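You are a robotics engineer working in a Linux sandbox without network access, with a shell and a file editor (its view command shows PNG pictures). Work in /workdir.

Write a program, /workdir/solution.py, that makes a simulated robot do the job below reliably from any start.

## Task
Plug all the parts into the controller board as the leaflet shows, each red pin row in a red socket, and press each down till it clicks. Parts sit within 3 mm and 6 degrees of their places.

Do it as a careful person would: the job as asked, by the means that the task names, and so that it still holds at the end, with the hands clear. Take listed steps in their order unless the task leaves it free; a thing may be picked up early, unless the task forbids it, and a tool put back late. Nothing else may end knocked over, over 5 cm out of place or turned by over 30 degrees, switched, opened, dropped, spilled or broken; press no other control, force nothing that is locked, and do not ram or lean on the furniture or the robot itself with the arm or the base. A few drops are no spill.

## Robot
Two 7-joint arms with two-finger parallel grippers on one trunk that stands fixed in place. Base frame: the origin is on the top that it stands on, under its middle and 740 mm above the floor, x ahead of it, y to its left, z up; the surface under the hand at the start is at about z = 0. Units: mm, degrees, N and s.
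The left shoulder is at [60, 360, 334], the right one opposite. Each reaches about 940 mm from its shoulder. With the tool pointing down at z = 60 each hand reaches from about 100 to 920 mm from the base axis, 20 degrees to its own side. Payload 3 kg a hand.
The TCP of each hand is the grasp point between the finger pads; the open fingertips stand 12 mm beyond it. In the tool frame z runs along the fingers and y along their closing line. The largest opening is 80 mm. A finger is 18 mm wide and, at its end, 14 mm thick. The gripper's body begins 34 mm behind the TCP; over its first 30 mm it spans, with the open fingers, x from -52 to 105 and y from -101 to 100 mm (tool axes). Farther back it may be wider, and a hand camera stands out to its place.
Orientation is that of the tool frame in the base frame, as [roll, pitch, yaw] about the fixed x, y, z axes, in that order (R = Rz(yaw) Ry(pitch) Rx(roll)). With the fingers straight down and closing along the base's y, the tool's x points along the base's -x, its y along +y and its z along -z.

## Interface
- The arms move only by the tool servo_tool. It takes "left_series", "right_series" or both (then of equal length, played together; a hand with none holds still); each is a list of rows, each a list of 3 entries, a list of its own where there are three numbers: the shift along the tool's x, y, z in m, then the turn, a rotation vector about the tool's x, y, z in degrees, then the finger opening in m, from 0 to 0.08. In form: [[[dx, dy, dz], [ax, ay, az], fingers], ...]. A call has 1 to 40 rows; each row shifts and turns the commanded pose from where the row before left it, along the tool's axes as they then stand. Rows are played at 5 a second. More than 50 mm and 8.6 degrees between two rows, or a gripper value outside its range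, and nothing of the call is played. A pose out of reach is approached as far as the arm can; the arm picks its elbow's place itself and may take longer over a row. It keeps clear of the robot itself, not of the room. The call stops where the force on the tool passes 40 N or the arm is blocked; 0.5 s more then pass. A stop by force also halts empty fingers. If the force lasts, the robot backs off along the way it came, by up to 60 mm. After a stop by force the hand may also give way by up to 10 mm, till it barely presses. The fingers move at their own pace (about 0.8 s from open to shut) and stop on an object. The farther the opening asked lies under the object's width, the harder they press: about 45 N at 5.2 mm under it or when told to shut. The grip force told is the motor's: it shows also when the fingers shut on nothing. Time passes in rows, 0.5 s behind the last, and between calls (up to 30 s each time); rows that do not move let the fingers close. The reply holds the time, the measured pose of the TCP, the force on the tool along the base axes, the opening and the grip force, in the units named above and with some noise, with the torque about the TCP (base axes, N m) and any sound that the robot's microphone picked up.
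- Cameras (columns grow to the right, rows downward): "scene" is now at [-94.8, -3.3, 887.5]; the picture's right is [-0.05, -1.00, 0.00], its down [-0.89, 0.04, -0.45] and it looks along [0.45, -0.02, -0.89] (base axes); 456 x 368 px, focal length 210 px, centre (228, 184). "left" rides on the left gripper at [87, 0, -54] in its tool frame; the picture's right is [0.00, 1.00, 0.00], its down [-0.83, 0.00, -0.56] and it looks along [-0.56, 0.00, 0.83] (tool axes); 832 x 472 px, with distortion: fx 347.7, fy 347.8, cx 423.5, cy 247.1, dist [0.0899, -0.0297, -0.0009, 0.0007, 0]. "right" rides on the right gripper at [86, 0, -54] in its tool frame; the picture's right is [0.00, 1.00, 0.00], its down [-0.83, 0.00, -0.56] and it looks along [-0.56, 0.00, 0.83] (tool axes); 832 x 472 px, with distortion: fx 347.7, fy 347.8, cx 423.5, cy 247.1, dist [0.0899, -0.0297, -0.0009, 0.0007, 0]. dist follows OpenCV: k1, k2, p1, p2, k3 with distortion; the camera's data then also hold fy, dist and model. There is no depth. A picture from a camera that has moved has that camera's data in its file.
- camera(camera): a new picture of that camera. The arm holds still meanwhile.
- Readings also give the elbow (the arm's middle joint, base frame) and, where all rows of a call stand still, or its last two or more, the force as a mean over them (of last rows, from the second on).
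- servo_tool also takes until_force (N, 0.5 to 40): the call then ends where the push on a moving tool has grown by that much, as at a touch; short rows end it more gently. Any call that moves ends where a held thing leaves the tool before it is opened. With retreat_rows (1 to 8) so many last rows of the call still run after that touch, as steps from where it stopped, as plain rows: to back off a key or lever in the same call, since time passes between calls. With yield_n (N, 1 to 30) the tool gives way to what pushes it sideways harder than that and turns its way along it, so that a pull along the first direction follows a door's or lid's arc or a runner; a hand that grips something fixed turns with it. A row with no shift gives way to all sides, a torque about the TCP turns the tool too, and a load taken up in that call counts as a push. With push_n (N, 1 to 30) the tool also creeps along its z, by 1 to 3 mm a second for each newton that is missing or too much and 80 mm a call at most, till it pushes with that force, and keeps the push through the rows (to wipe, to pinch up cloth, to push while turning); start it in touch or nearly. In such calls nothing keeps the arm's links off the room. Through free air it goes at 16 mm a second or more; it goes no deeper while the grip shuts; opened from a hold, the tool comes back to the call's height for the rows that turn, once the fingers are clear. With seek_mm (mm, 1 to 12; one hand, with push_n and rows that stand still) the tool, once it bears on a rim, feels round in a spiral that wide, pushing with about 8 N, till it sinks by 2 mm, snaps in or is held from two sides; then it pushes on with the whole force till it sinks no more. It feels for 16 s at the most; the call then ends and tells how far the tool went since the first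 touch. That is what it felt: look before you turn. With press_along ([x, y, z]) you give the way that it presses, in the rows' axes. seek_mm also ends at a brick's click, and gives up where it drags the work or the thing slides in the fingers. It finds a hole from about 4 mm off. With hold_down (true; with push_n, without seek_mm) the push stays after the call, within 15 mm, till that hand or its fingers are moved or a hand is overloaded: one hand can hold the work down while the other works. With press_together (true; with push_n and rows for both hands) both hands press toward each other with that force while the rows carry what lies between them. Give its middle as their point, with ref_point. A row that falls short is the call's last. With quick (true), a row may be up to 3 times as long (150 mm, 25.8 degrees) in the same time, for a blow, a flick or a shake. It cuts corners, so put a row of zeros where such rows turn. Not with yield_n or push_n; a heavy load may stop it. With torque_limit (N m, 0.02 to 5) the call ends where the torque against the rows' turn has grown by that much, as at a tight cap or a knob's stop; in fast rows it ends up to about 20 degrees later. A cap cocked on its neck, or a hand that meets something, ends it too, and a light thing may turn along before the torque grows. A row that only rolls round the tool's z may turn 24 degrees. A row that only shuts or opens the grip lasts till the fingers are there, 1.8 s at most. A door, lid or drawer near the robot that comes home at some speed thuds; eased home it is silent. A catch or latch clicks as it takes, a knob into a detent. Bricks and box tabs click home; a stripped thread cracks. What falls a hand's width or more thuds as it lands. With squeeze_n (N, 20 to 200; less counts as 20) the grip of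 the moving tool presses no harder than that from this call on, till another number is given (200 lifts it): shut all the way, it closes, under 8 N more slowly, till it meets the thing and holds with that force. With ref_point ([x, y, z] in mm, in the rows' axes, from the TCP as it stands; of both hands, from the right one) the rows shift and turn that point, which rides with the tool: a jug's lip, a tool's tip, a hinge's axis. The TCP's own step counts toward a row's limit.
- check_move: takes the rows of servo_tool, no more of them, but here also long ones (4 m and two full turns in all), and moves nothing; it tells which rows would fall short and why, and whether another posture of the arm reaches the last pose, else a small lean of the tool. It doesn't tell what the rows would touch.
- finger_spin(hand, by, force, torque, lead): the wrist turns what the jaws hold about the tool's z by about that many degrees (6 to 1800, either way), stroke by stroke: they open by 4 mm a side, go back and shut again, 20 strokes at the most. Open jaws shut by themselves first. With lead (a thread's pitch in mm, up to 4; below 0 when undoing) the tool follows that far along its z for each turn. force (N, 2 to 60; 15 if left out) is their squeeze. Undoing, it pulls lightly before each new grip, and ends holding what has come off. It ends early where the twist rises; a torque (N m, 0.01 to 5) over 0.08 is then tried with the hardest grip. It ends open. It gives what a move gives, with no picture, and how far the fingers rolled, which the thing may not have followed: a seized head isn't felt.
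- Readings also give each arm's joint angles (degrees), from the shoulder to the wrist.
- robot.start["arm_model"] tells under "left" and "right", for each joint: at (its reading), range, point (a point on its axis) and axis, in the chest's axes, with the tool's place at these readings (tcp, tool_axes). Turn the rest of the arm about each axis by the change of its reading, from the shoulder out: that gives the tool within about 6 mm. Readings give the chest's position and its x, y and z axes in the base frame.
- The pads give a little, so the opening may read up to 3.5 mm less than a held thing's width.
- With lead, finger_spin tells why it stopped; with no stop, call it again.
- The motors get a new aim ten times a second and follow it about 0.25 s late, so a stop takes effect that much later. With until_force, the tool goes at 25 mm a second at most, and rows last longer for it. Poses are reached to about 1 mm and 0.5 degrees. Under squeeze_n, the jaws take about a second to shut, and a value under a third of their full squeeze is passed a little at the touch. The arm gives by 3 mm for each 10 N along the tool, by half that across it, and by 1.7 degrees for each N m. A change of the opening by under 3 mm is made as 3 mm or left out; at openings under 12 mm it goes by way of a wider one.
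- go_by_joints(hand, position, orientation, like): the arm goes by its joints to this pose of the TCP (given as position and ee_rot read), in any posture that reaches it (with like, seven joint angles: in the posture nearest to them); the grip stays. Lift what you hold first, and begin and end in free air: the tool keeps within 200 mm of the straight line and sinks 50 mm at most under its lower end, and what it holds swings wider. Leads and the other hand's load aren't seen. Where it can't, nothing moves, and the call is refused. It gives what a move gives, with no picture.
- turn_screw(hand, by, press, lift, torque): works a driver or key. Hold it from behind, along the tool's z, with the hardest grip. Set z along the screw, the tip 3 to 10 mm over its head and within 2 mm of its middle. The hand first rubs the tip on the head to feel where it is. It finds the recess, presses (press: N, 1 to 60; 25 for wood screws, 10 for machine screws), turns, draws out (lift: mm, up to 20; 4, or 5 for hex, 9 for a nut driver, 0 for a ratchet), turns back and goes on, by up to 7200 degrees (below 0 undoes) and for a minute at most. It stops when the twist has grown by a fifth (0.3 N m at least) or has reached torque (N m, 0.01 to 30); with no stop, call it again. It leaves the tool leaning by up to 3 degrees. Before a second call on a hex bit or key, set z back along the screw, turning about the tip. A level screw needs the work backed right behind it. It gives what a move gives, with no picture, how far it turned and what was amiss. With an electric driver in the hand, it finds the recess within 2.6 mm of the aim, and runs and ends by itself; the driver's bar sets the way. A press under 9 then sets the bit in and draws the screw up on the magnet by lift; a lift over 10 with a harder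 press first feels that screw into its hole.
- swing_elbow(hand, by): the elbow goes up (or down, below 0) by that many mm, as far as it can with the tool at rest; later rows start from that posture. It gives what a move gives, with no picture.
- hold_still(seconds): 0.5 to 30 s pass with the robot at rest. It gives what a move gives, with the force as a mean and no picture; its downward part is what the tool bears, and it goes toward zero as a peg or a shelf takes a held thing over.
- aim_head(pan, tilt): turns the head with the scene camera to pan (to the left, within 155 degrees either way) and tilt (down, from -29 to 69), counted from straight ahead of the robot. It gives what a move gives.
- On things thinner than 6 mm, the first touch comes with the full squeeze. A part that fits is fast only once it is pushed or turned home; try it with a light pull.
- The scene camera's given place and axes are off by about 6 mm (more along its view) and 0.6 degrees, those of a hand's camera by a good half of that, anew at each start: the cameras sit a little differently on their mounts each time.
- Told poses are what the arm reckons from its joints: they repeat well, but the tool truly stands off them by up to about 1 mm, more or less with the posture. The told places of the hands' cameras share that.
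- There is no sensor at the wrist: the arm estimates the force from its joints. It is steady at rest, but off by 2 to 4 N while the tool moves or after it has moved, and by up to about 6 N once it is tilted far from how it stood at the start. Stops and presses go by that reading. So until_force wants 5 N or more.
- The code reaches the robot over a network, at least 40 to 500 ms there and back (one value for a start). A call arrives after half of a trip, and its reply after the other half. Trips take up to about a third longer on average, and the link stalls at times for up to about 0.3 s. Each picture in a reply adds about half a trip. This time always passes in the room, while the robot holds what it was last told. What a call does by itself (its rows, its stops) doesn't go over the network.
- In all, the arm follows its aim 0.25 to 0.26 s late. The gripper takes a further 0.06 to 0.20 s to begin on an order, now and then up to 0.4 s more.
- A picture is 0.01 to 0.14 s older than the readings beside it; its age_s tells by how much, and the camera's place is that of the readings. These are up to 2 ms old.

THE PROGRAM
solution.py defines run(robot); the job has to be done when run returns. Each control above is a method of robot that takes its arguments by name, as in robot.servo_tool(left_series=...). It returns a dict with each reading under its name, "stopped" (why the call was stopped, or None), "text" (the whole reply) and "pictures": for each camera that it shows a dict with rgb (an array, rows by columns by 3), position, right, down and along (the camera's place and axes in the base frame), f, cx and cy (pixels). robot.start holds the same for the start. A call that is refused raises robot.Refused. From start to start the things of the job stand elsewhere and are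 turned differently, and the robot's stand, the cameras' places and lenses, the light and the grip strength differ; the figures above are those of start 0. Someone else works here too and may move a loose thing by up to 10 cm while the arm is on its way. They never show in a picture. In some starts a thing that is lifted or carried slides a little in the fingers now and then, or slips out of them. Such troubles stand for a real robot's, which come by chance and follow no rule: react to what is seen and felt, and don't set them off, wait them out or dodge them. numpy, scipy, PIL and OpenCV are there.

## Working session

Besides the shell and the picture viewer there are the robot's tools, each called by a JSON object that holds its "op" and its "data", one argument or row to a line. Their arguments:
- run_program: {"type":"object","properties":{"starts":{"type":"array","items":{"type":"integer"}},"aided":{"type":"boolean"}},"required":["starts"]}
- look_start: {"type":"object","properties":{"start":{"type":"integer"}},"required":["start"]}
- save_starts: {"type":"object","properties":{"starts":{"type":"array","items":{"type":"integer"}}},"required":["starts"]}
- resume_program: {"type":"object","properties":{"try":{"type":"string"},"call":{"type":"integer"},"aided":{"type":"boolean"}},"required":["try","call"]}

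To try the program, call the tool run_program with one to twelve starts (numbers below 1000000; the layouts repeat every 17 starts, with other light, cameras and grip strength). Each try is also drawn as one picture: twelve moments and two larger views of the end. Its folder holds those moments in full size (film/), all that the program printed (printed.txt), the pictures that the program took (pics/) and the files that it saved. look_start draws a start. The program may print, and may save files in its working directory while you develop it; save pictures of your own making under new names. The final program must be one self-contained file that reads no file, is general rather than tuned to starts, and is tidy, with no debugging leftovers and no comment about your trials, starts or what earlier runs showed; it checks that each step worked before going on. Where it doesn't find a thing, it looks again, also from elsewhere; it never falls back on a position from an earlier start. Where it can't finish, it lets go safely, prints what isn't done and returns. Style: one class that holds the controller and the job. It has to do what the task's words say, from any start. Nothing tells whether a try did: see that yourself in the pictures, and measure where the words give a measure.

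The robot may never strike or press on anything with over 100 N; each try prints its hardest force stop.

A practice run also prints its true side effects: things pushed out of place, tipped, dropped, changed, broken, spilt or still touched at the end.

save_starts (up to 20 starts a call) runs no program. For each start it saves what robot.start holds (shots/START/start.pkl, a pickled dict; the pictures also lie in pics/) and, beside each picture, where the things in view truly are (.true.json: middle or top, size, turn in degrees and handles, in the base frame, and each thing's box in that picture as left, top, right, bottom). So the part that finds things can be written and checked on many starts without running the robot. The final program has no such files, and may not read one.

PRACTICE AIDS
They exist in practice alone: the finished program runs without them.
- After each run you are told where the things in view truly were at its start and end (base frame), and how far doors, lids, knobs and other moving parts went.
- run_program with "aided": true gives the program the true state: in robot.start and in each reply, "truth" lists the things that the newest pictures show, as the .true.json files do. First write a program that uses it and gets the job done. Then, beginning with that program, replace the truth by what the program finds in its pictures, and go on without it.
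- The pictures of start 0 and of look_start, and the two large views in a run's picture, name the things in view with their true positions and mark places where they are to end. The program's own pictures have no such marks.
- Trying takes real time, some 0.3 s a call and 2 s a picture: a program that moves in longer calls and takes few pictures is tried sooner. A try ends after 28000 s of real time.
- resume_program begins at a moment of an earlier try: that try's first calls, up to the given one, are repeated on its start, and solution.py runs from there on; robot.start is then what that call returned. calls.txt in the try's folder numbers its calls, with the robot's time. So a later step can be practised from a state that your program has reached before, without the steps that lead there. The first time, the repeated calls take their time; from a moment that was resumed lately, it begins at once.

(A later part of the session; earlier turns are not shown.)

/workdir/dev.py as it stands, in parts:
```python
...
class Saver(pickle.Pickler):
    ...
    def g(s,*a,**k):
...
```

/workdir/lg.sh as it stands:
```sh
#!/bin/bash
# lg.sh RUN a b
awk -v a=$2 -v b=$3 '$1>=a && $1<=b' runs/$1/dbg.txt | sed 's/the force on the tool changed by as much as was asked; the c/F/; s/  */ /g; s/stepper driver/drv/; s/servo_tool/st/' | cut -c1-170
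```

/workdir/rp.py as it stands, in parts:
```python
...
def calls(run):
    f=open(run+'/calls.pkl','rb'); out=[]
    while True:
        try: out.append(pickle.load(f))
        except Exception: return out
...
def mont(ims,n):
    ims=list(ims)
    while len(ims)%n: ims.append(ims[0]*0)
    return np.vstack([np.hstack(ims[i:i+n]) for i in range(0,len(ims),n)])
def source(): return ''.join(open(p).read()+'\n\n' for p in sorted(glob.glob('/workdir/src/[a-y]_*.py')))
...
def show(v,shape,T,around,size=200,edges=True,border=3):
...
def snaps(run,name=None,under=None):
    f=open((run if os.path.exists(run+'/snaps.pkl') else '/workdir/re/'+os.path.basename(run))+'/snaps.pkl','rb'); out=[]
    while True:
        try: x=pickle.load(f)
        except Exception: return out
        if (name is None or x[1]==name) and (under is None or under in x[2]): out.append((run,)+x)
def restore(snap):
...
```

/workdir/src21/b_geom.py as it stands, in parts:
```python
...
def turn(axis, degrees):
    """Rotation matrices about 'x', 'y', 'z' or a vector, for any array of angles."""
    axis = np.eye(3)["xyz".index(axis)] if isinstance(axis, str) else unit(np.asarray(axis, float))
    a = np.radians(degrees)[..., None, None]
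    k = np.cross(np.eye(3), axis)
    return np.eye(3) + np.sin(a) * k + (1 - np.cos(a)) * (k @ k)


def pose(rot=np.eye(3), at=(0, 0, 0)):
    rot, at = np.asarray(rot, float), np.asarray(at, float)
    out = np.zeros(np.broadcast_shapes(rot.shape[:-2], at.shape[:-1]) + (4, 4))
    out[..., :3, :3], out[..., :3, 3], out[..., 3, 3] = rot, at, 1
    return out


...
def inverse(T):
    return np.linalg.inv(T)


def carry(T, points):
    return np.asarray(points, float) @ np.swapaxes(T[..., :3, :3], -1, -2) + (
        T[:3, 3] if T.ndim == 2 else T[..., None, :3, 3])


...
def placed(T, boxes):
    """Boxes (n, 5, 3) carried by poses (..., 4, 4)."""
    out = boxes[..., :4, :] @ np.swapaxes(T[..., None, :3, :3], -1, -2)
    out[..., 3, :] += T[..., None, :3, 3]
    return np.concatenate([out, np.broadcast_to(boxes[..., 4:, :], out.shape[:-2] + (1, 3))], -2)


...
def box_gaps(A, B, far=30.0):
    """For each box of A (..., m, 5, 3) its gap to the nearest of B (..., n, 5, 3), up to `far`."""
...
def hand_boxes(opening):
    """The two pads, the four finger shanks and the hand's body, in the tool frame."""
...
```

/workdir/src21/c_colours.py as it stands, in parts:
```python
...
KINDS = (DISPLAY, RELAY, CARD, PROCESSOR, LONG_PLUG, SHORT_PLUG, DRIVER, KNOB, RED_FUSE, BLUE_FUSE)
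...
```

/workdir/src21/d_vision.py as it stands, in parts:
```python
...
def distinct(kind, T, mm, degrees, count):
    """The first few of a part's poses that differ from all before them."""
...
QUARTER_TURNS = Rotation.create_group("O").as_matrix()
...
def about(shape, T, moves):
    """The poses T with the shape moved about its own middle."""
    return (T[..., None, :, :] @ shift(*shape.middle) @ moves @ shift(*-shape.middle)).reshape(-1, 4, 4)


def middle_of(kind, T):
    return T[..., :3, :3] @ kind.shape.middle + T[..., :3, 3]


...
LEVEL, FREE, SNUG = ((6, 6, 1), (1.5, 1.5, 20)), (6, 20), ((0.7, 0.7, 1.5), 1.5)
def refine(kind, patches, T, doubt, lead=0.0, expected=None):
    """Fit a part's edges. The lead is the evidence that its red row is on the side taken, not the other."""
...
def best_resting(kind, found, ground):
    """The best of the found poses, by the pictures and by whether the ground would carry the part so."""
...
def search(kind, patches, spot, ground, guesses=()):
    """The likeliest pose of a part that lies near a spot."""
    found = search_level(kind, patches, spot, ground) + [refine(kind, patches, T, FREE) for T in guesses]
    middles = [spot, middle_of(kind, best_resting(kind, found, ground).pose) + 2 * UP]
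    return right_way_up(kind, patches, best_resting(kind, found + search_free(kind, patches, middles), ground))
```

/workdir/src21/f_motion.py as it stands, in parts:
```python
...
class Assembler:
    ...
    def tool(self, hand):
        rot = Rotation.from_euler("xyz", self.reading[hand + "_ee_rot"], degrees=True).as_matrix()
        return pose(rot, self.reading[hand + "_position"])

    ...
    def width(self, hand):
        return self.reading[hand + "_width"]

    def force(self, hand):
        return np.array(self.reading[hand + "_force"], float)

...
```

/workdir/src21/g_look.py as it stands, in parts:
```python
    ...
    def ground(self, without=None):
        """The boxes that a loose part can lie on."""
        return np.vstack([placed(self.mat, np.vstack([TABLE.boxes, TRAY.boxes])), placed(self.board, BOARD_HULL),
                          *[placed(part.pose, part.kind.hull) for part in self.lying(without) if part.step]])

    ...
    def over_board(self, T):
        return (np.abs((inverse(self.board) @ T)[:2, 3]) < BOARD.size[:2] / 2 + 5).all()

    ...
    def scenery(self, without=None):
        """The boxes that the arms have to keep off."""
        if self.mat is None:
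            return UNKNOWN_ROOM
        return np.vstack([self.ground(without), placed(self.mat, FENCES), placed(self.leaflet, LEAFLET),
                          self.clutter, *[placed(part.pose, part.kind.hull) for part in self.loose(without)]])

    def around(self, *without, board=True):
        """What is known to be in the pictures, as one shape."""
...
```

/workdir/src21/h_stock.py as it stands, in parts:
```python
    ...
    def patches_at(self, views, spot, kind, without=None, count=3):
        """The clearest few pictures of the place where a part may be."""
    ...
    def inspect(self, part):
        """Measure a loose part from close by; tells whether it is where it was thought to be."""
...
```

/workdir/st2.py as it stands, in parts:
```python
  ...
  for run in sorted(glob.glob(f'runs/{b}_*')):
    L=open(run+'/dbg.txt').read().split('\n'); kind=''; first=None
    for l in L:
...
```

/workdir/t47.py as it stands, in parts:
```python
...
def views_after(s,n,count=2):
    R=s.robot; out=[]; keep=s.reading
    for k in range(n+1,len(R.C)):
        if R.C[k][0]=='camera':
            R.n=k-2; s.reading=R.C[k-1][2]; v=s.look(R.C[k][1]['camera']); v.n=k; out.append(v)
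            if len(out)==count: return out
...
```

```bash
cd /workdir && ./lg.sh 021_start71 318 470 | grep -v " board \[" | cut -c1-150
```

```text
 319 523.0 reach dz 0.0
 320 524.0 grasp right w 24.8 43.9 F [-0.9, -3.7, 0.6] short [0.1, 0.1, -0.3]
 326 529.4 measure 2 d [0.3, -0.4, -0.0] 1.4 deg e31.0 sh0.44 m0.7 sp0.3 seen1.03 lead2774
 326 529.4 hand_over left [card reader -14 5] -> right (9.0)
 328 541.8 ! go_by_joints the held thing left the tool; the commanded pose is now the 
 328 541.8 travel SETBACK it slips out of the fingers
 328 541.8 plug_in SETBACK it slips out of the fingers
 328 541.8 fit SETBACK it slips out of the fingers
 336 553.7 take_stock [view view] -> None (3.8)
 336 553.7 forget card reader [328.0, -44.3, 100.0] -> None (4.1)
 336 553.7 FIT 4 card reader
 343 565.0 inspect card reader <[342.0, -70.8, 34.5] z[0.0, -0.55, -0.84] y90> lead72 True (2)
 343 565.0 choose_grip card reader right [y24/37 a151 tip[8, 0, 6] sk2 c1.0] (20)
 348 591.7 measure 1 d [-0.1, 0.2, 0.3] 0.8 deg e37.2 sh0.59 m1.0 sp0.0 seen1.19 lead290
 350 595.7 ! st F 
 350 595.7 reach None FAIL [ -0.3 -0.2 -10.7]
 352 598.9 grasp SETBACK the fingers do not get hold of it
 352 598.9 pick_up SETBACK the fingers do not get hold of it
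 352 598.9 fit SETBACK the fingers do not get hold of it
 352 598.9 FIT 4 card reader
 358 604.8 inspect card reader <[342.0, -71.1, 34.8] z[0.0, -0.58, -0.82] y90> lead53 True (2)
 358 604.8 choose_grip card reader left [y24/37 a136 tip[8, 0, 4] sk2 c1.2] (20)
 364 636.1 measure 1 d [0.4, 0.3, 0.3] 0.4 deg e42.2 sh0.70 m1.3 sp0.0 seen0.92 lead371
 367 641.4 ! st F 
 367 641.4 reach None FAIL [ 0.4 -0.3 -3.3]
 369 644.8 grasp SETBACK the fingers do not get hold of it
 369 644.8 pick_up SETBACK the fingers do not get hold of it
 369 644.8 fit SETBACK the fingers do not get hold of it
 377 659.8 find_kit [view view] -> True (2.9)
 387 676.3 calibrate left -> [view view view] (5.0)
 406 702.6 calibrate right -> [view view view] (4.8)
 415 714.0 get_bearings -> [view view view view view view] (19.2)
 415 714.0 take_stock [view view view view view view] -> None (99.8)
 415 714.0 start_afresh -> None (119.0)
 415 714.0 FIT 4 card reader
 422 751.2 inspect card reader <[341.8, -70.9, 34.8] z[0.0, -0.58, -0.82] y90> lead84 True (3)
 422 751.2 choose_grip card reader left [y24/35 a134 tip[7, 0, 4] sk2 c1.1] (25)
 427 786.3 measure 1 d [0.6, -0.9, 0.6] 0.9 deg e31.8 sh0.46 m2.3 sp0.0 seen0.99 lead226
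 429 790.6 ! st F 
 429 790.6 reach None FAIL [ 0.2 0.6 -9.3]
 431 794.0 grasp SETBACK the fingers do not get hold of it
 431 794.0 pick_up SETBACK the fingers do not get hold of it
 431 794.0 fit SETBACK the fingers do not get hold of it
 431 794.0 FIT 4 card reader
 438 803.0 inspect card reader <[342.0, -71.2, 34.9] z[-0.01, -0.57, -0.82] y90> lead101 True (3)
 438 803.0 choose_grip card reader right [y24/35 a155 tip[4, 0, 4] sk3 c1.3] (26)
 442 833.9 measure 1 d [-0.4, 0.5, 0.2] 0.5 deg e39.9 sh0.58 m1.1 sp0.0 seen1.02 lead308
 445 839.4 ! st F 
 445 839.4 reach None dz 0.0
 446 840.6 grasp right w 22.6 44.2 F [-1.7, 1.6, 2.5] short [-0.0, -0.5, 2.6]
 449 843.0 track 3 [-0.3, 0.3, -0.1]
 453 852.7 measure 1 d [0.2, -0.4, 0.6] 3.8 deg e37.6 sh0.56 m0.9 sp0.2 seen1.05 lead645
 453 852.7 choose_meeting right [x26/38 a1 tip[0, 1, 2] sk0 c1.0] (3)
 460 866.9 measure 2 d [0.1, -0.2, 0.0] 1.1 deg e63.5 sh0.66 m-0.3 sp0.2 seen1.02 lead1020
 460 866.9 measure 1 d [0.3, 0.2, -0.1] 0.1 deg e37.3 sh0.60 m-1.0 sp0.2 seen1.01 lead1401
 463 875.2 reach dz 0.0
 464 876.2 grasp left w 24.8 43.8 F [-1.1, 0.6, 1.8] short [0.0, -0.2, 0.4]
 470 881.7 measure 2 d [-0.3, 0.1, 0.3] 1.4 deg e36.9 sh0.52 m-0.9 sp0.1 seen1.01 lead1285
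 470 881.7 hand_over right [card reader -14 5] -> left (9.7)
```

```bash
cd /workdir && cat rp.py | head -60; cat t63.py; sed -n 96,203p src/c_colours.py
```

```text
# replay helpers: load(src) gives the solution's namespace; Replay feeds recorded replies
import pickle,glob,sys,os,numpy as np,cv2
cv2.setNumThreads(1)
def calls(run):
    f=open(run+'/calls.pkl','rb'); out=[]
    while True:
        try: out.append(pickle.load(f))
        except Exception: return out
_files={}
def picfile(run,n,c):
    if n==0: return f'{run}/pics/000_{c}.png'
    if run not in _files:
        F=sorted([f for f in glob.glob(run+'/pics/*.png') if not os.path.basename(f).startswith('000')],key=lambda f:int(os.path.basename(f).split('_')[0]))
        N=[k for k,x in enumerate(calls(run)) if x[0]=='camera']; _files[run]=dict(zip(N,F[-len(N):]))
    return _files[run][n]
def with_rgb(run,n,r):
    r=dict(r); r['pictures']={c:{**p,'rgb':cv2.imread(picfile(run,n,c))[...,::-1].copy()} for c,p in r.get('pictures',{}).items()}
    return r
class Replay:
    class Refused(Exception): pass
    class Done(Exception): pass
    def __init__(s,run,n=0,stop=10**9):
        s.run=os.path.abspath(run); s.C=calls(run); s.n=n; s.stop=stop; s.start=with_rgb(s.run,0,s.C[0][2])
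    def __getattr__(s,name):
        def call(**kw):
            s.n+=1
            if s.n>=min(len(s.C),s.stop+1): raise s.Done()
            nm,k,r=s.C[s.n]
            if nm!=name: raise s.Done(f'diverged at {s.n}: {nm} vs {name}')
            if isinstance(r,str): raise s.Refused(r)
            return with_rgb(s.run,s.n,r)
        return call
def mont(ims,n):
    ims=list(ims)
    while len(ims)%n: ims.append(ims[0]*0)
    return np.vstack([np.hstack(ims[i:i+n]) for i in range(0,len(ims),n)])
def source(): return ''.join(open(p).read()+'\n\n' for p in sorted(glob.glob('/workdir/src/[a-y]_*.py')))
def view_at(s,R,n):
    "the view of picture call n for assembler s"
    k=n
    while 'left_position' not in R.C[k][2]: k-=1
    s.reading=R.C[k][2]; R.n=n-1; s.robot=R
    return s.look(R.C[n][1]['camera'])
def show(v,shape,T,around,size=200,edges=True,border=3):
    g=sys.modules['__main__'].__dict__; cut,corners,placed,draw=(g[k] for k in('cut','corners','placed','draw'))
    p=cut(v,corners(placed(T,shape.boxes)),border,around,fine=4)
    if p is None: return np.zeros((size,size,3),np.uint8)
    d,f=draw(p,placed(T,shape.boxes)); lab=np.where((f>=0)&(d<p.hidden),shape.group[f//3]*3+f%3+1,0).astype(np.float32)
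    n=max(p.image.shape[:2]); z=size/n; im=cv2.resize(p.image,None,fx=z,fy=z,interpolation=cv2.INTER_CUBIC); lab=cv2.resize(lab,im.shape[1::-1],interpolation=cv2.INTER_NEAREST)
    e=(np.diff(lab,axis=0)[:,1:]!=0)|(np.diff(lab,axis=1)[1:]!=0); w=im[:-1,:-1]
    if edges: w[e]=w[e]*.5+np.array([0,.5,.5])
    out=np.zeros((size,size,3),np.float32); out[:im.shape[0],:im.shape[1]]=im[::-1,::-1][:size,:size]
    return (np.clip(out,0,1)**.75*255).astype(np.uint8)[...,::-1].copy()
def cached(S):
    g=sys.modules['__main__'].__dict__; D=pickle.load(open(f'/workdir/cache/{S}.pkl','rb')); R=Replay('/workdir/'+D['run']); s=g['Assembler'](R); vars(s).update(D['state'])
    for h in s.lens: s.lens[h].light=D['light'][h]
    for v in D['views']: v.image=v.image.astype(np.float32)/255; v.lens=s.lens[v.hand]
    return s,D['views'],D['truth']
import io,functools
@functools.lru_cache(64)
from rp import *
exec(source())
for a_ in sys.argv[1:]:
    S,n=a_.split(':')
    for x in snaps('runs/'+S,'stands'):
        if x[1]==int(n):
            s,a,k=restore(x); B=s.board; print(S,n,a[0].kind.name,s.stands(*a),np.round((s.board-B)[:3,3],1))
    out = []
    for colour, (x, y) in (("red", red), ("black", black)):
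        if red[1] == black[1]:
            out += pieces(colour, lambda across, more: (across, count * 2.54 + more), x, y, x, y + row(count))
        else:
            out += pieces(colour, lambda across, more: (count * 2.54 + more, across), x, y, x + row(count), y)
    return out


def header(colour, size, x, y, xs, ys):
    stripe = [("red", size(2.9, 0), x, y, 3.6, 4.35)] * (colour == "red")
    return [(colour, size(2.54, 0), x, y, 0, 2.6), ("gold", (0.8, 0.8), xs, ys, -5.8, 4.7), *stripe]


def socket_strip(colour, size, x, y, xs, ys):
    return [(colour, size(5.4, 2.8), x, y, PCB, SEAT), ("black", (2, 2), xs, ys, SEAT - 1, SEAT + 0.02)]


def socket_block(colour, inner, size, slot, xs, ys):
    return [(colour, size, xs, ys, PCB, SEAT - 0.1), (inner, slot, xs, ys, SEAT - 1, SEAT - 0.08)]


def finger_pads(opening):
    return shape_of(*[piece for side in (-1, 1) for piece in (
        ("black", (18.2, 8.35), -0.2, side * (opening / 2 + 4.9), -5.45, 9.0),
        ("metal", (18.1, 5.1), -0.2, side * (opening / 2 + 11.65), -5.45, 9.3))])


def part_kind(name, symmetry, body, pins, *pieces):
    """A kind of part, about the middle of the face that comes to lie on its socket; pins point down."""
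    return Record(name=name, shape=shape_of(*pieces), hull=blocks(*body, *pins), solid=len(blocks(*body)),
                  pins=bool(pins), entry=-pins[-1][3] if pins else SHAFT - SEAT, rests=None, faces=None,
                  twins=pose(turn("z", np.arange(0, 360, 360 / symmetry))))


def fuse_kind(colour):
    return part_kind(colour + " fuse", 2, [((4.4, 18.4), 0, 0, 0, 10.2), ((5.5, 19), 0, 0, 10.2, 12.4)],
                     [((0.8, 14.4), 0, 0, -6.5, 0)], (colour, (3.7, 18.2), 0, 0, 0, 10.2),
                     (colour, (5.1, 18.8), 0, 0, 10.2, 12.4), ("metal", (0.7, 5), 0, row(2, 9.2), -6.5, 0))


def plug_kind(name, poles):
    return part_kind(name, 2, [((5 * poles, 13), 0, 0, 0, 13.3)], [((5 * poles - 2, 5.8), 0, 0, -7, 0)],
                     ("green", (5 * poles - 0.1, 12.7), 0, 0, 0, 12.7), ("green", (5 * poles - 2, 5.6), 0, 0, -7, 0),
                     ("black", (3, 12.8), row(poles, 5), 0, 2.8, 6.8), ("metal", 3.6, row(poles, 5), 0, 12, 13.5))


DRIVER = part_kind(
    "stepper driver", 1, [((15.3, 20.4), 0, 0, 0, 4.3), ((9.2, 12), 0, 0, 4.3, 16.2)],
    [((0.8, 18.6), row(2, 12.7), 0, -6, 0)],
    ("purple", (15.1, 20.4), 0, 0, 2.6, 4.2), *pin_rows(8, (-6.35, 0), (6.35, 0), header),
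    ("metal", (9.4, 12), 0, 0, 4.7, 7.4), ("metal", (1.4, 12), row(4, 2.67), 0, 7.4, 16.2))
CARD = part_kind(
    "card reader", 1, [((26, 24), 0, 0, 2.5, 4.2), ((25.4, 20.4), 0, 0, 0, 2.5), ((16, 16), 0, 0, 4.2, 6.5)],
    [((0.8, 18.6), row(2, 22.86), 0, -6, 0)],
    ("yellow", (26, 23.9), 0, 0, 2.6, 4.2), *pin_rows(8, (-11.43, 0), (11.43, 0), header),
    ("metal", (15.9, 16), 0, 0, 4.2, 6.5), ("black", (11, 7), 0, -8, 4.5, 6.2))
PROCESSOR = part_kind(
    "processor", 1, [((44, 18), 0, 0, 2.5, 4.2), ((38.2, 17.8), 0, 0, 0, 2.5), ((41, 11), 1.4, 0, 4.2, 7.5)],
    [((36.4, 0.8), 0, row(2, 15.24), -6, 0)],
    ("navy", (44.1, 17.9), 0, 0, 2.6, 4.2), *pin_rows(15, (0, 7.62), (0, -7.62), header),
    ("metal", (18, 11), -10, 0, 4.2, 7.3), ("black", (6.4, 6.4), 4.9, 0, 4.2, 5.1),
    ("metal", (9, 7.8), 17.3, 0, 4.2, 7.5))
DISPLAY = part_kind(
    "display", 1, [((80, 36), 0, 0, 2.5, 4.2), ((65.2, 26), 0, 0, 4.2, 11.6)],
    [((2.6, 20.4), row(2, 74), 0, 0, 2.5), ((0.8, 18.6), row(2, 74), 0, -6, 0)],
    ("pcb", (79.9, 36), 0, 0, 2.6, 4.2), *pin_rows(8, (-37, 0), (37, 0), header),
    ("black", (66.3, 25.8), 0, 0, 4.2, 11.55), ("blue", (58.8, 16.2), 0, 0, 10.6, 11.6))
RELAY = part_kind(
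    "relay", 2, [((26, 26), 0, 0, 0, 25)], [((0.8, 17.2), row(2, 16), 0, -7, 0)],
    ("slate", (25.6, 25.6), 0, 0, 0, 25.1), ("metal", (0.8, 5.2), row(2, 16), row(2, 11.8), -7.2, 0),
    ("metal", (17.2, 2.6), 0, 0, 24, 25.12))
RED_FUSE, BLUE_FUSE = fuse_kind("red"), fuse_kind("blue")
SHORT_PLUG, LONG_PLUG = plug_kind("short terminal plug", 3), plug_kind("long terminal plug", 6)
KNOB = part_kind("knob", 360, [((19.4, 19.4), 0, 0, 0, 16)], [],
                 ("white", 19.4, 0, 0, 0, 13.3), ("white", 19, 0, 0, 13.3, 15.2), ("white", 18.1, 0, 0, 15.2, 16.2),
                 ("black", 6.5, 0, 0, -0.02, 1))
KINDS = (DISPLAY, RELAY, CARD, PROCESSOR, LONG_PLUG, SHORT_PLUG, DRIVER, KNOB, RED_FUSE, BLUE_FUSE)

# The places on the board, in the order of the leaflet's steps
STEPS = [*[(DRIVER, x, 44) for x in (-80, -45, -10, 25)], (CARD, -14, 5), (PROCESSOR, -68, 5), (DISPLAY, -50, -39),
         (RELAY, 76, 44), (BLUE_FUSE, 50, 5), (RED_FUSE, 22, 5), (SHORT_PLUG, 84, 5), (SHORT_PLUG, 84, -42),
         (LONG_PLUG, 48, -42), (KNOB, 10, -42)]
BOARD = shape_of(
    ("ply", (220, 148), 0, 0, MAT, 16.2), ("pcb", (204, 132), 0, 0, PCB - 1.6, PCB),
    *[piece for x, y, half in [*[(x, y, 6.35) for _, x, y in STEPS[:4]], (-14, 5, 11.43), (-50, -39, 37)]
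      for piece in pin_rows(8, (x - half, y), (x + half, y), socket_strip)],
    *pin_rows(15, (-68, 12.62), (-68, -2.62), socket_strip),
    *socket_block("black", "black", (6.9, 22.8), (3.5, 19.8), 76 + row(2, 16), 44),
    *socket_block("red", "black", (7.5, 20.8), (2.8, 16.5), 22, 5),
    *socket_block("blue", "black", (7.5, 20.8), (2.8, 16.5), 50, 5),
    *socket_block("green", "pcb", (19.4, 12.2), (14.8, 7.6), 84, (5, -42)),
    *socket_block("green", "pcb", (34.6, 12.2), (30, 7.6), 48, -42),
    ("metal", (11.7, 11.7), 10, -42, PCB, 31.6), ("metal", 5.9, 10, -42, 31.6, SHAFT))
SOCKETS = shaped(BOARD.boxes[2:], BOARD.colour[2:], BOARD.group[2:])
BOARD_HULL = np.vstack([blocks(((204, 132), 0, 0, MAT, PCB)), BOARD.boxes[BOARD.boxes[:, 4, 2] > 3]])
TRAY = shape_of(("mat", (610, 250), 0, 0, 0, MAT), ("foam", (137, 220), row(2, 445), 0, MAT, FOAM),
                ("metal", (132, 5), 0, row(2, 157), MAT, 16), ("metal", (5, 90), row(2, 229), 0, MAT, 16))
TABLE = shape_of(("table", (4000, 4000), 0, 0, -400, 0))
LEAFLET = np.vstack([placed(pose(turn("x", -27)), blocks(((420, 4), 0, 2, 0, 297))),
                     blocks(((420, 190), 0, 100, 0, 6), ((420, 90), 0, 150, 0, 200))])
LEAFLET_FOOT = joined((pose(turn("x", -27)), shape_of(("foreign", (420, 1), 0, 0.5, 0, 40))),
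                      (np.eye(4), shape_of(("table", (470, 22), 0, -11, -1, 0),
                                           ("table", (25, 18), row(2, 445), 9, -1, 0))))
NOTHING = shape_of(("any", (1, 1), 0, 0, -2001, -2000))
UNKNOWN_ROOM = blocks(((4000, 4000), 0, 0, -400, 290), ((4000, 4000), 0, 0, 895, 1200))
# Round the mat: the wall behind it, the shelf over it and the wall to its left
FENCES = blocks(((3000, 100), 0, 435, 0, 1200), ((3000, 400), 0, 250, 895, 1200), ((100, 3000), -730, 0, 0, 1200))
```

```bash
cd /workdir && sed -n 60,90p rp.py; grep -n "^SNAP\|^QUIET" dev.py; cat > t64.py <<'E'
# gaps of the hand's boxes at a failed reach: t64.py RUN:n (n = call of the stop)
from rp import *
exec(source())
names='padA padB shA1 shA2 shB1 shB2 palm'.split()+['p']*9
for a_ in sys.argv[1:]:
    S,n=a_.split(':'); n=int(n); C=calls('runs/'+S)
    x=[x for x in snaps('runs/'+S,'measure') if x[1]<=n][-1]
    s,a,k=restore(x); part=a[0]; hand=a[1][0].hand; s.reading=C[n][2]
    T=s.tool(hand); B=placed(T,hand_boxes(s.width(hand))); sc=np.vstack([s.scenery(part),placed(part.pose,part.kind.hull)])
    G=np.array([box_gaps(B,b[None]) for b in sc])
    print(S,n,hand,'w',s.width(hand),'F',s.force(hand),'torque',s.reading[hand+'_torque'],'tool in board',(inverse(s.board)@T)[:3,3].round(1),'y axis',(inverse(s.board)@T)[:3,1].round(2),'z',(inverse(s.board)@T)[:3,2].round(2))
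    for i in np.argsort(G.ravel())[:4]:
        o,h=np.unravel_index(i,G.shape); print('   ',names[h],round(G[o,h],1),carry(inverse(s.board),sc[o,3]).round(1),(2*sc[o,4]).round(1))
E
export OMP_NUM_THREADS=1; python3 t64.py 021_start74:652 021_start74:668 021_start74:730 021_start71:350 021_start71:367 021_start71:429 021_start72:615
```

```text
@functools.lru_cache(64)
def _img(run,n,h): return cv2.imread(picfile(run,n,h))[...,::-1].astype(np.float32)/255
_R={}
def snaps(run,name=None,under=None):
    f=open((run if os.path.exists(run+'/snaps.pkl') else '/workdir/re/'+os.path.basename(run))+'/snaps.pkl','rb'); out=[]
    while True:
        try: x=pickle.load(f)
        except Exception: return out
        if (name is None or x[1]==name) and (under is None or under in x[2]): out.append((run,)+x)
def restore(snap):
    "assembler, args, kwargs at a snapshot"
    g=sys.modules['__main__'].__dict__; run,n,name,stack,data=snap
    if run not in _R: R=Replay(run); _R[run]=(R,g['Assembler'](R))
    R,s0=_R[run]; s=object.__new__(g['Assembler']); vars(s).update(vars(s0)); R.n=n
    class L(pickle.Unpickler):
        def persistent_load(_,i):
            if i=='Record': return g['Record']
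            if isinstance(i,str): return next(k for k in g['KINDS'] if k.name==i)
            return g['Record'](n=i[1],hand=i[2],pose=np.array(i[3]),tool=np.array(i[4]),robot=g['shaped'](np.array(i[5])),lens=s.lens[i[2]],image=_img(R.run,i[1],i[2]))
    state,light,a,k=L(io.BytesIO(data)).load(); vars(s).update(state)
    for h in light: s.lens[h].light=light[h]
    return s,a,k
40:QUIET={'plugged','board_patches','over_board','note_part','in_socket','neighbours','likely_spots','look_from','moved','listen','spacing','height_in','tool','joints','width','load','room','stand','postures','rest_posture','ground','lying','scenery','around','glide','settle','swing','look','route','force','fingers','travel','socket','where','look_at','clearance','reachable','seats','loose','move_board','steer','steady_look','stances','obstacles','seat_cost','seat_stances','missing','top_view','patches_at','open_steps','back_off','close_views','survey','sight_pads','note_clutter','find_leaflet','sight_board','meeting'}
69:SNAP={'fit','track_board','measure','sight_sockets','choose_grip','choose_meeting','inspect','plug_in','examine','stands','take_stock','travel','put_down'}
021_start74 652 right w 31.6 F [1.7 1.7 2.3] torque [-0.2, 0.28, -0.25] tool in board [39.8 15.3 44. ] y axis [-0.15 -0.99 -0.01] z [-0.01  0.01 -1.  ]
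    padA 0.1 [50.   5.  27.8] [ 7.5 20.8  8.3]
    padB 0.3 [31.4 44.  27.8] [ 5.4 23.1  8.4]
    padB 0.8 [25.  44.  34.2] [15.3 20.4  4.3]
    padA 1.6 [22.   5.  27.8] [ 7.5 20.8  8.3]
021_start74 668 left w 32.3 F [1.2 1.2 2.1] torque [-0.29, -0.02, -0.09] tool in board [39.1 15.8 44.2] y axis [-0.17 -0.99 -0.  ] z [-0.  0. -1.]
    padB 0.3 [31.4 44.  27.8] [ 5.4 23.1  8.4]
    padB 0.4 [25.  44.  34.2] [15.3 20.4  4.3]
    padA 0.6 [22.   5.  27.8] [ 7.5 20.8  8.3]
    padA 1.0 [50.   5.  27.8] [ 7.5 20.8  8.3]
021_start74 730 right w 34.3 F [0.1 2.1 1.5] torque [-0.09, 0.27, -0.11] tool in board [38.8 14.8 44.3] y axis [-0.17 -0.99 -0.  ] z [ 0.01 -0.   -1.  ]
    padB 0.2 [31.4 44.  27.8] [ 5.4 23.1  8.4]
    padB 0.3 [25.  44.  34.2] [15.3 20.4  4.3]
    padA 0.6 [22.   5.  27.8] [ 7.5 20.8  8.3]
    padA 1.4 [50.   5.  27.8] [ 7.5 20.8  8.3]
021_start71 350 right w 37.2 F [-1.1  1.7  3. ] torque [-0.1, 0.11, 0.03] tool in board [ 6.2  9.5 47.7] y axis [ 0.02 -1.   -0.01] z [ 0.08  0.01 -1.  ]
    padB -0.4 [-10.   44.   34.2] [15.3 20.4  4.3]
    shB1 0.7 [-10.   44.   42.2] [ 9.2 12.  11.9]
    padB 1.7 [-10.   44.   42.2] [ 9.2 12.  11.9]
    padB 1.9 [25.  44.  34.2] [15.3 20.4  4.3]
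021_start71 367 left w 35.6 F [-0.6  0.5  2.1] torque [0.1, 0.0, -0.04] tool in board [10.3 10.  42.4] y axis [ 0.03 -1.   -0.01] z [-0.16  0.   -0.99]
    padB -1.1 [18.7 44.  27.8] [ 5.4 23.1  8.4]
    padB -0.4 [25.  44.  34.2] [15.3 20.4  4.3]
    shB1 -0.2 [25.  44.  42.3] [ 9.2 12.  11.9]
    padB 0.1 [-3.6 44.  27.8] [ 5.4 23.1  8.4]
021_start71 429 left w 35.0 F [-1.9  3.   3.1] torque [-0.25, -0.02, -0.05] tool in board [12.7 11.1 48.4] y axis [-0.04  1.    0.  ] z [-0.17 -0.   -0.99]
    padA -1.1 [25.  44.  34.2] [15.3 20.4  4.3]
    padA -0.3 [25.  44.  42.2] [ 9.2 12.  11.9]
    shA1 0.0 [25.  44.  42.2] [ 9.2 12.  11.9]
    padA 2.9 [-10.   44.   34.1] [15.3 20.4  4.3]
021_start72 615 right w 31.6 F [ 0.   0.4 -1.6] torque [-0.25, -0.05, -0.15] tool in board [58.2  6.4 69.4] y axis [ 0.07 -1.   -0.01] z [-0.03  0.   -1.  ]
    padB 0.3 [76.  44.  44.5] [26. 26. 25.]
    shB1 13.7 [76.  44.  44.5] [26. 26. 25.]
    padB 17.2 [25.  44.  42.2] [ 9.2 12.  11.9]
    padB 22.6 [25.  44.  34.1] [15.3 20.4  4.3]
```

```bash
cd /workdir && sed -n '/^def judge/,$p' src/d_vision.py
```

```text
def judge(shape, patches, T):
    """A pose's full score, the mean evidence on the shape, the share of it in sight, and the spill round it."""
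    score = area = whole = spill = rim = 1e-6
    for patch in patches:
        layers, fine = evidence(patch, shape.palette), patch.fine
        depth, face = draw(patch, placed(T, shape.boxes))
        v, u = np.nonzero((face >= 0) & (depth < patch.hidden + 1))
        each = 1 / (patch.scale * fine) ** 2
        score += layers[shape.tint[face[v, u] // 3], v // fine, u // fine].sum() * each
        area += len(v) * each
        _, colours, sizes = glimpses(shape, patch.view, T[None])
        whole += sizes[0] * colours.size
        away = cv2.distanceTransform((face[::fine, ::fine] < 0).astype(np.uint8), cv2.DIST_L2, 3)
        ring = (away > 1.5 + 0.7 * patch.scale) & (away < 1.5 + 3.5 * patch.scale)
        spill += np.maximum(layers[:, ring].max(0), 0).sum()
        rim += ring.sum()
    return Record(pose=T, score=score / len(patches), mean=score / area, seen=area / whole, spill=spill / rim)


def edge_match(shape, patches, T):
    """How much of the pictures' edges a drawing of the shape accounts for: in contrast times mm, and as a share."""
    strength = lambda image: np.linalg.norm(np.gradient(image, axis=(0, 1)), axis=(0, 3))
    before = after = 1e-6
    for patch in patches:
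        art, image = paint(patch, shape, T), blur(patch.image, 1.3)
        before += strength(image)[art.usable].sum() / patch.scale
        after += strength(image - blur(art.drawn, 1.3))[art.usable].sum() / patch.scale
    return (before - after) / len(patches), 1 - after / before


TURNS = (facing(sphere_points(90))[:, None] @ turn("z", np.arange(0, 360, 20))).reshape(-1, 3, 3)
QUARTER_TURNS = Rotation.create_group("O").as_matrix()
HALF_TURNS = pose(np.array([np.eye(3), turn("z", 180), turn("x", 180), turn("y", 180)]))


def about(shape, T, moves):
    """The poses T with the shape moved about its own middle."""
    return (T[..., None, :, :] @ shift(*shape.middle) @ moves @ shift(*-shape.middle)).reshape(-1, 4, 4)


def middle_of(kind, T):
    return T[..., :3, :3] @ kind.shape.middle + T[..., :3, 3]


def rests(kind):
    """The poses in which a part can lie on a level floor at height 0, with its middle over the origin."""
    if kind.rests is None:
        weight = kind.hull[:, 4].prod(1) @ kind.hull[:, 3] / kind.hull[:, 4].prod(1).sum()
        faces, found = ConvexHull(corners(kind.hull).reshape(-1, 3)).equations, []
        for face in faces:
            foot = weight - (face[:3] @ weight + face[3]) * face[:3]
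            if (faces[:, :3] @ foot + faces[:, 3]).max() < 0.02 and all(
                    angle(face[:3] @ kind.twins[:, :3, :3], -T[2, :3]).min() > 4 for T in found):
                rot = facing(-face[:3]).T
                found.append(pose(rot, np.r_[-(rot @ kind.shape.middle)[:2], -face[3]]))
        kind.rests = np.array(found)
    return kind.rests


def floor_heights(points, ground):
    """The height of the ground under points (..., 2)."""
    above = np.concatenate([points, np.full(points.shape[:-1] + (1,), 100.0)], -1)
    return 100 - first_hit(above, -UP, ground)[0]


def grounded(kind, T, ground):
    """The pose raised or lowered a little, so that the part just rests on the ground."""
    points = corners(placed(T, kind.hull)).reshape(-1, 3)
    gaps = points[:, 2] - floor_heights(points[:, :2], ground)
    gap = gaps[gaps > -2.5].min(initial=9)
    return shift(z=-gap * (gap < 2.5)) @ T


# How far off a pose may be, in mm and in degrees
LEVEL, FREE, SNUG = ((6, 6, 1), (1.5, 1.5, 20)), (6, 20), ((0.7, 0.7, 1.5), 1.5)


def refine(kind, patches, T, doubt, lead=0.0, expected=None):
    """Fit a part's edges. The lead is the evidence that its red row is on the side taken, not the other."""
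    smears = np.array([1.8, 1.5, 1.2, 0.8, 0.5, 0.3, 0, 0]) * patches[0].scale
    found = judge(kind.shape, patches, align(kind.shape, patches, T, *doubt, smears=smears, expected=expected))
    if len(kind.twins) == 1:
        flipped = judge(kind.shape, patches, found.pose @ HALF_TURNS[1])
        lead += found.score - flipped.score
        found = found if lead >= 0 else flipped
    found.lead, found.level = abs(lead), doubt is LEVEL
    found.edges, found.share = edge_match(kind.shape, patches, found.pose)
    return found


def credible(found):
    """Whether a fit rests on the part's edges, or on its colours where the picture shows hardly any."""
    return (found.edges > 3.5 and found.share > 0.13) or (found.mean > 1 and found.spill < 0.3 and found.seen > 0.5)


def alike(kind, T, before):
    """Of a part's poses that look the same, the nearest to an earlier one."""
    twins = T @ kind.twins
    return twins[apart(twins, before)[1].argmin()]


def right_way_up(kind, patches, found):
    """A fit, or the same with the pins on another side of the body if that explains more of the edges."""
    if len(kind.twins) == 1:
        return found
    body = shaped(kind.hull[:kind.solid])
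    turns = about(body, np.eye(4), pose(QUARTER_TURNS[np.abs(np.abs(QUARTER_TURNS) @ body.size - body.size).max(1) < 3]))
    poses = found.pose @ distinct(kind, turns, 1, 5, 24)
    edges = [edge_match(kind.shape, patches, T)[0] for T in poses]
    return refine(kind, patches, poses[np.argmax(edges)], SNUG) if max(edges) > 1.03 * found.edges + 1.2 else found


def search_level(kind, patches, spot, ground):
    """The likeliest poses of a part that lies flat near a spot, or is stuck upright into the foam."""
    shape, T = kind.shape, []
    for floor in np.unique(np.round(floor_heights(spot[:2] + grid((-9, 0, 9), (-9, 0, 9)), ground))):
        T += list(shift(z=floor) @ rests(kind)) + [shift(*-shape.middle[:2], floor)] * int(abs(floor - FOAM) < 2)
    step = shape.size.max() / 8 + 1
    moves = grid((-step, 0, step), (-step, 0, step), np.arange(0, 360, 12))
    T = (pose(turn("z", moves[:, 2]), moves * [1, 1, 0] + [*spot[:2], 0])[:, None] @ np.array(T)).reshape(-1, 4, 4)
    T = distinct(kind, T[np.argsort(-rate(shape, patches, T, 1.5))], 9, 20, 30)
    T = climb(shape, patches, T, (step, step, 0), (0, 0, 7), (1.5, 0.7, 0.7, 0.3, 0.3), tries=24)
    return [refine(kind, patches, start, LEVEL) for start in distinct(kind, T, 4, 25, 3 * min(len(kind.twins), 3))]


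def search_free(kind, patches, middles):
    """The likeliest poses, however turned, of a part whose middle lies near one of the given points."""
    shape = kind.shape
    T = (pose(TURNS, np.asarray(middles)[:, None]) @ shift(*-shape.middle)).reshape(-1, 4, 4)
    T = distinct(kind, T[np.argsort(-rate(shape, patches, T, 1.5))[:1500]], 6, 28, 24)
    T = climb(shape, patches, T, 2 + shape.size.max() / 20, 12, (1.5, 1.5, 0.7, 0.7))
    T = climb(shape, patches, about(shape, distinct(kind, T, 4, 20, 5), HALF_TURNS), 1.5, 7, (0.7, 0.7, 0.3, 0.3))
    return [refine(kind, patches, start, FREE) for start in distinct(kind, T, 3, 20, 3)]


def best_resting(kind, found, ground):
    """The best of the found poses, by the pictures and by whether the ground would carry the part so."""
    score, edges = max(one.score for one in found), max(one.edges for one in found)
    for one in found:
        gaps = box_gaps(placed(one.pose, kind.hull), ground)
        in_foam = one.pose[2, 2] > 0.98 and one.pose[2, 3] > FOAM - 2
        sunk = -gaps[:kind.solid if in_foam else None].min()
        amiss = max(0, sunk - 1.2) + max(0, gaps.min() - 1.2)
        one.worth = (0.3 * one.score / max(score, 100) + 0.7 * one.edges / max(edges, 1)
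                     - 0.05 * min(amiss, 8) - 0.05 * (not one.level) + 0.05 * in_foam)
    return max(found, key=lambda one: one.worth)


def search(kind, patches, spot, ground, guesses=()):
    """The likeliest pose of a part that lies near a spot."""
    found = search_level(kind, patches, spot, ground) + [refine(kind, patches, T, FREE) for T in guesses]
    middles = [spot, middle_of(kind, best_resting(kind, found, ground).pose) + 2 * UP]
    return right_way_up(kind, patches, best_resting(kind, found + search_free(kind, patches, middles), ground))
```

```bash
cd /workdir && export OMP_NUM_THREADS=1; cat t47.py; python3 t47.py 021_start75 758 2>&1 | tail -30 | cut -c1-170
```

```text
# t47.py RUN n : trace inspect
from rp import *
exec(source())
np.set_printoptions(suppress=True,linewidth=200,precision=1)
run='runs/'+sys.argv[1]
def views_after(s,n,count=2):
    R=s.robot; out=[]; keep=s.reading
    for k in range(n+1,len(R.C)):
        if R.C[k][0]=='camera':
            R.n=k-2; s.reading=R.C[k-1][2]; v=s.look(R.C[k][1]['camera']); v.n=k; out.append(v)
            if len(out)==count: return out
if __name__=='__main__':
  for sn in snaps(run,'inspect'):
    if sn[1]==int(sys.argv[2]):
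        s,a,k=restore(sn); part=a[0]; V=views_after(s,sn[1]); kind,spot=part.kind,middle_of(part.kind,part.pose)
        P=s.patches_at(V,spot,kind,part); f=search(kind,P,spot,s.ground(),[part.pose]); print(len(P),spot,brief(f) if 0 else (middle_of(kind,f.pose),f.edges,f.share,f.mean,f.spill))
        cv2.imwrite('/tmp/a.png',mont([show(v,kind.shape,f.pose,s.around(part),350,e,20) for v in V for e in (0,1)],4))
2 [347.4 -39.4  36.5] (array([350.6, -39.9,  34.4]), np.float64(5.358138282667387), np.float64(0.3264378777102367), np.float64(0.06533173757668813), np.float64(0.08580911
```

View /tmp/a.png

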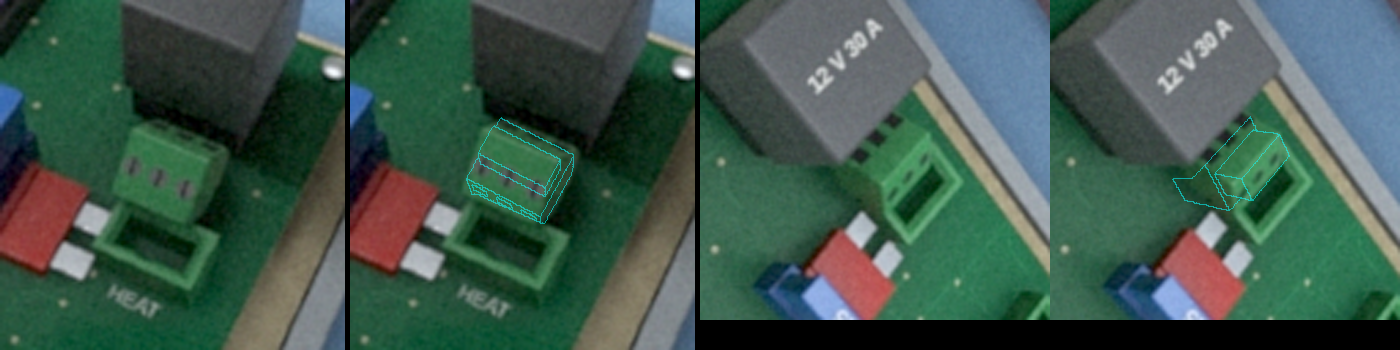

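```bash
cd /workdir && export OMP_NUM_THREADS=1; cat > t65.py <<'E'
# all failed inspects: re-run with a thorough search
from t47 import *
import re,time
ims=[]
def thorough(kind,P,f,ground):
    T=distinct(kind,about(kind.shape,f.pose,pose(QUARTER_TURNS)),1,5,24)
    T=np.vstack([T,distinct(kind,about(kind.shape,f.pose,pose(turn('x',45))@pose(QUARTER_TURNS)),1,5,24)])
    return best_resting(kind,[f]+[refine(kind,P,t,FREE) for t in T],ground)
for run in sys.argv[2:]:
    run='runs/'+run
    bad=[int(l.split()[0]) for l in open(run+'/dbg.txt') if ' inspect ' in l and ' False ' in l]
    if not bad: continue
    S=snaps(run,'inspect')
    for b in bad:
        sn=[x for x in S if x[1]<b][-1]
        try:
            s,a,k=restore(sn); part=a[0]; part.kind=next(k for k in KINDS if k.name==part.kind.name); V=views_after(s,sn[1]); kind,spot=part.kind,middle_of(part.kind,part.pose)
            P=s.patches_at(V,spot,kind,part)
        except Exception as e: print(run,b,'err',e); continue
        if not P: print(run,b,'nopatch'); continue
        f=search(kind,P,spot,s.ground(),[part.pose]); t0=time.time(); g=thorough(kind,P,f,s.ground())
        print(len(ims),run[5:],sn[1],kind.name[:9],'ob',int(s.over_board(f.pose)),*['e%.1f sh%.2f m%.1f sp%.1f |'%(x.edges,x.share,x.mean,x.spill) for x in (f,g)],round(time.time()-t0,1))
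        im=show(P[0].view,kind.shape,g.pose,s.around(part),190,1,12); cv2.putText(im,str(len(ims)),(5,20),0,.6,(0,255,255),2); ims.append(im)
cv2.imwrite('/tmp/a.png',mont(ims,8))
E
grep -c "inspect.*False" runs/0{18,20,21}_start*/dbg.txt | grep -v ":0" | tr '\n' ' '; time python3 t65.py x $(cd runs; ls -d 020_start* 021_start*) 2>&1 | cut -c1-150
```

```text
runs/018_start55/dbg.txt:2 runs/018_start58/dbg.txt:1 runs/018_start60/dbg.txt:5 runs/020_start62/dbg.txt:1 runs/020_start68/dbg.txt:16 runs/021_start71/dbg.txt:1 runs/021_start74/dbg.txt:1 runs/021_start75/dbg.txt:2 runs/021_start76/dbg.txt:1 0 020_start62 304 card read ob 0 e1.8 sh0.21 m0.4 sp0.6 | e2.6 sh0.32 m-0.1 sp0.6 | 8.5
1 020_start68 598 display ob 0 e0.0 sh0.05 m-3.0 sp0.0 | e0.0 sh0.05 m-3.0 sp0.0 | 32.4
2 020_start68 610 display ob 0 e4.0 sh0.06 m-0.1 sp1.5 | e8.7 sh0.12 m-0.3 sp1.4 | 33.5
3 020_start68 754 relay ob 0 e2.3 sh0.03 m2.3 sp0.9 | e10.1 sh0.11 m2.3 sp1.0 | 5.7
4 020_start68 783 relay ob 0 e3.2 sh0.04 m1.6 sp0.7 | e12.7 sh0.16 m2.0 sp0.7 | 6.7
5 020_start68 800 relay ob 0 e0.2 sh0.00 m0.6 sp0.9 | e9.8 sh0.14 m0.5 sp0.7 | 6.5
6 020_start68 861 relay ob 0 e8.3 sh0.16 m1.5 sp0.9 | e8.3 sh0.16 m1.5 sp0.9 | 7.1
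7 020_start68 877 relay ob 0 e0.0 sh0.10 m-3.0 sp0.0 | e0.0 sh0.10 m-3.0 sp0.0 | 4.8
runs/020_start68 1028 nopatch
8 020_start68 1028 relay ob 1 e0.5 sh0.48 m-3.0 sp0.0 | e1.0 sh0.28 m-3.0 sp0.0 | 5.8
9 020_start68 1041 relay ob 0 e0.3 sh0.01 m1.5 sp0.7 | e2.8 sh0.06 m1.5 sp0.7 | 7.2
10 020_start68 1054 relay ob 0 e-5.8 sh-0.68 m0.6 sp0.6 | e1.1 sh0.16 m0.2 sp0.8 | 6.3
11 020_start68 1067 relay ob 0 e-11.0 sh-0.22 m-0.4 sp0.4 | e-6.5 sh-0.12 m-0.5 sp0.5 | 6.2
12 020_start68 1080 relay ob 0 e0.1 sh0.00 m1.4 sp0.9 | e1.4 sh0.03 m1.4 sp0.9 | 6.9
13 020_start68 1283 relay ob 0 e0.0 sh0.40 m-3.0 sp0.0 | e0.1 sh0.40 m-3.0 sp0.0 | 5.7
14 020_start68 1300 relay ob 0 e1.9 sh0.03 m1.7 sp1.1 | e9.5 sh0.16 m1.7 sp1.1 | 6.5
15 020_start68 1312 relay ob 0 e1.4 sh0.43 m0.3 sp0.4 | e1.5 sh0.42 m0.1 sp0.4 | 4.7
16 021_start71 197 stepper d ob 0 e1.4 sh0.72 m0.5 sp0.2 | e3.2 sh0.76 m-0.4 sp0.2 | 7.7
17 021_start74 231 stepper d ob 0 e0.1 sh0.80 m-3.0 sp0.0 | e0.1 sh0.70 m-3.0 sp0.0 | 5.6
18 021_start75 758 short ter ob 1 e5.4 sh0.33 m0.1 sp0.1 | e6.4 sh0.38 m0.0 sp0.1 | 3.3
19 021_start75 770 short ter ob 0 e0.0 sh0.00 m1.0 sp0.2 | e0.8 sh0.80 m-3.0 sp0.2 | 3.2
20 021_start76 233 stepper d ob 0 e0.4 sh0.70 m-1.4 sp0.2 | e1.8 sh0.63 m-2.6 sp0.1 | 6.6
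real	4m15.097s
user	4m8.433s
sys	0m0.585s
```

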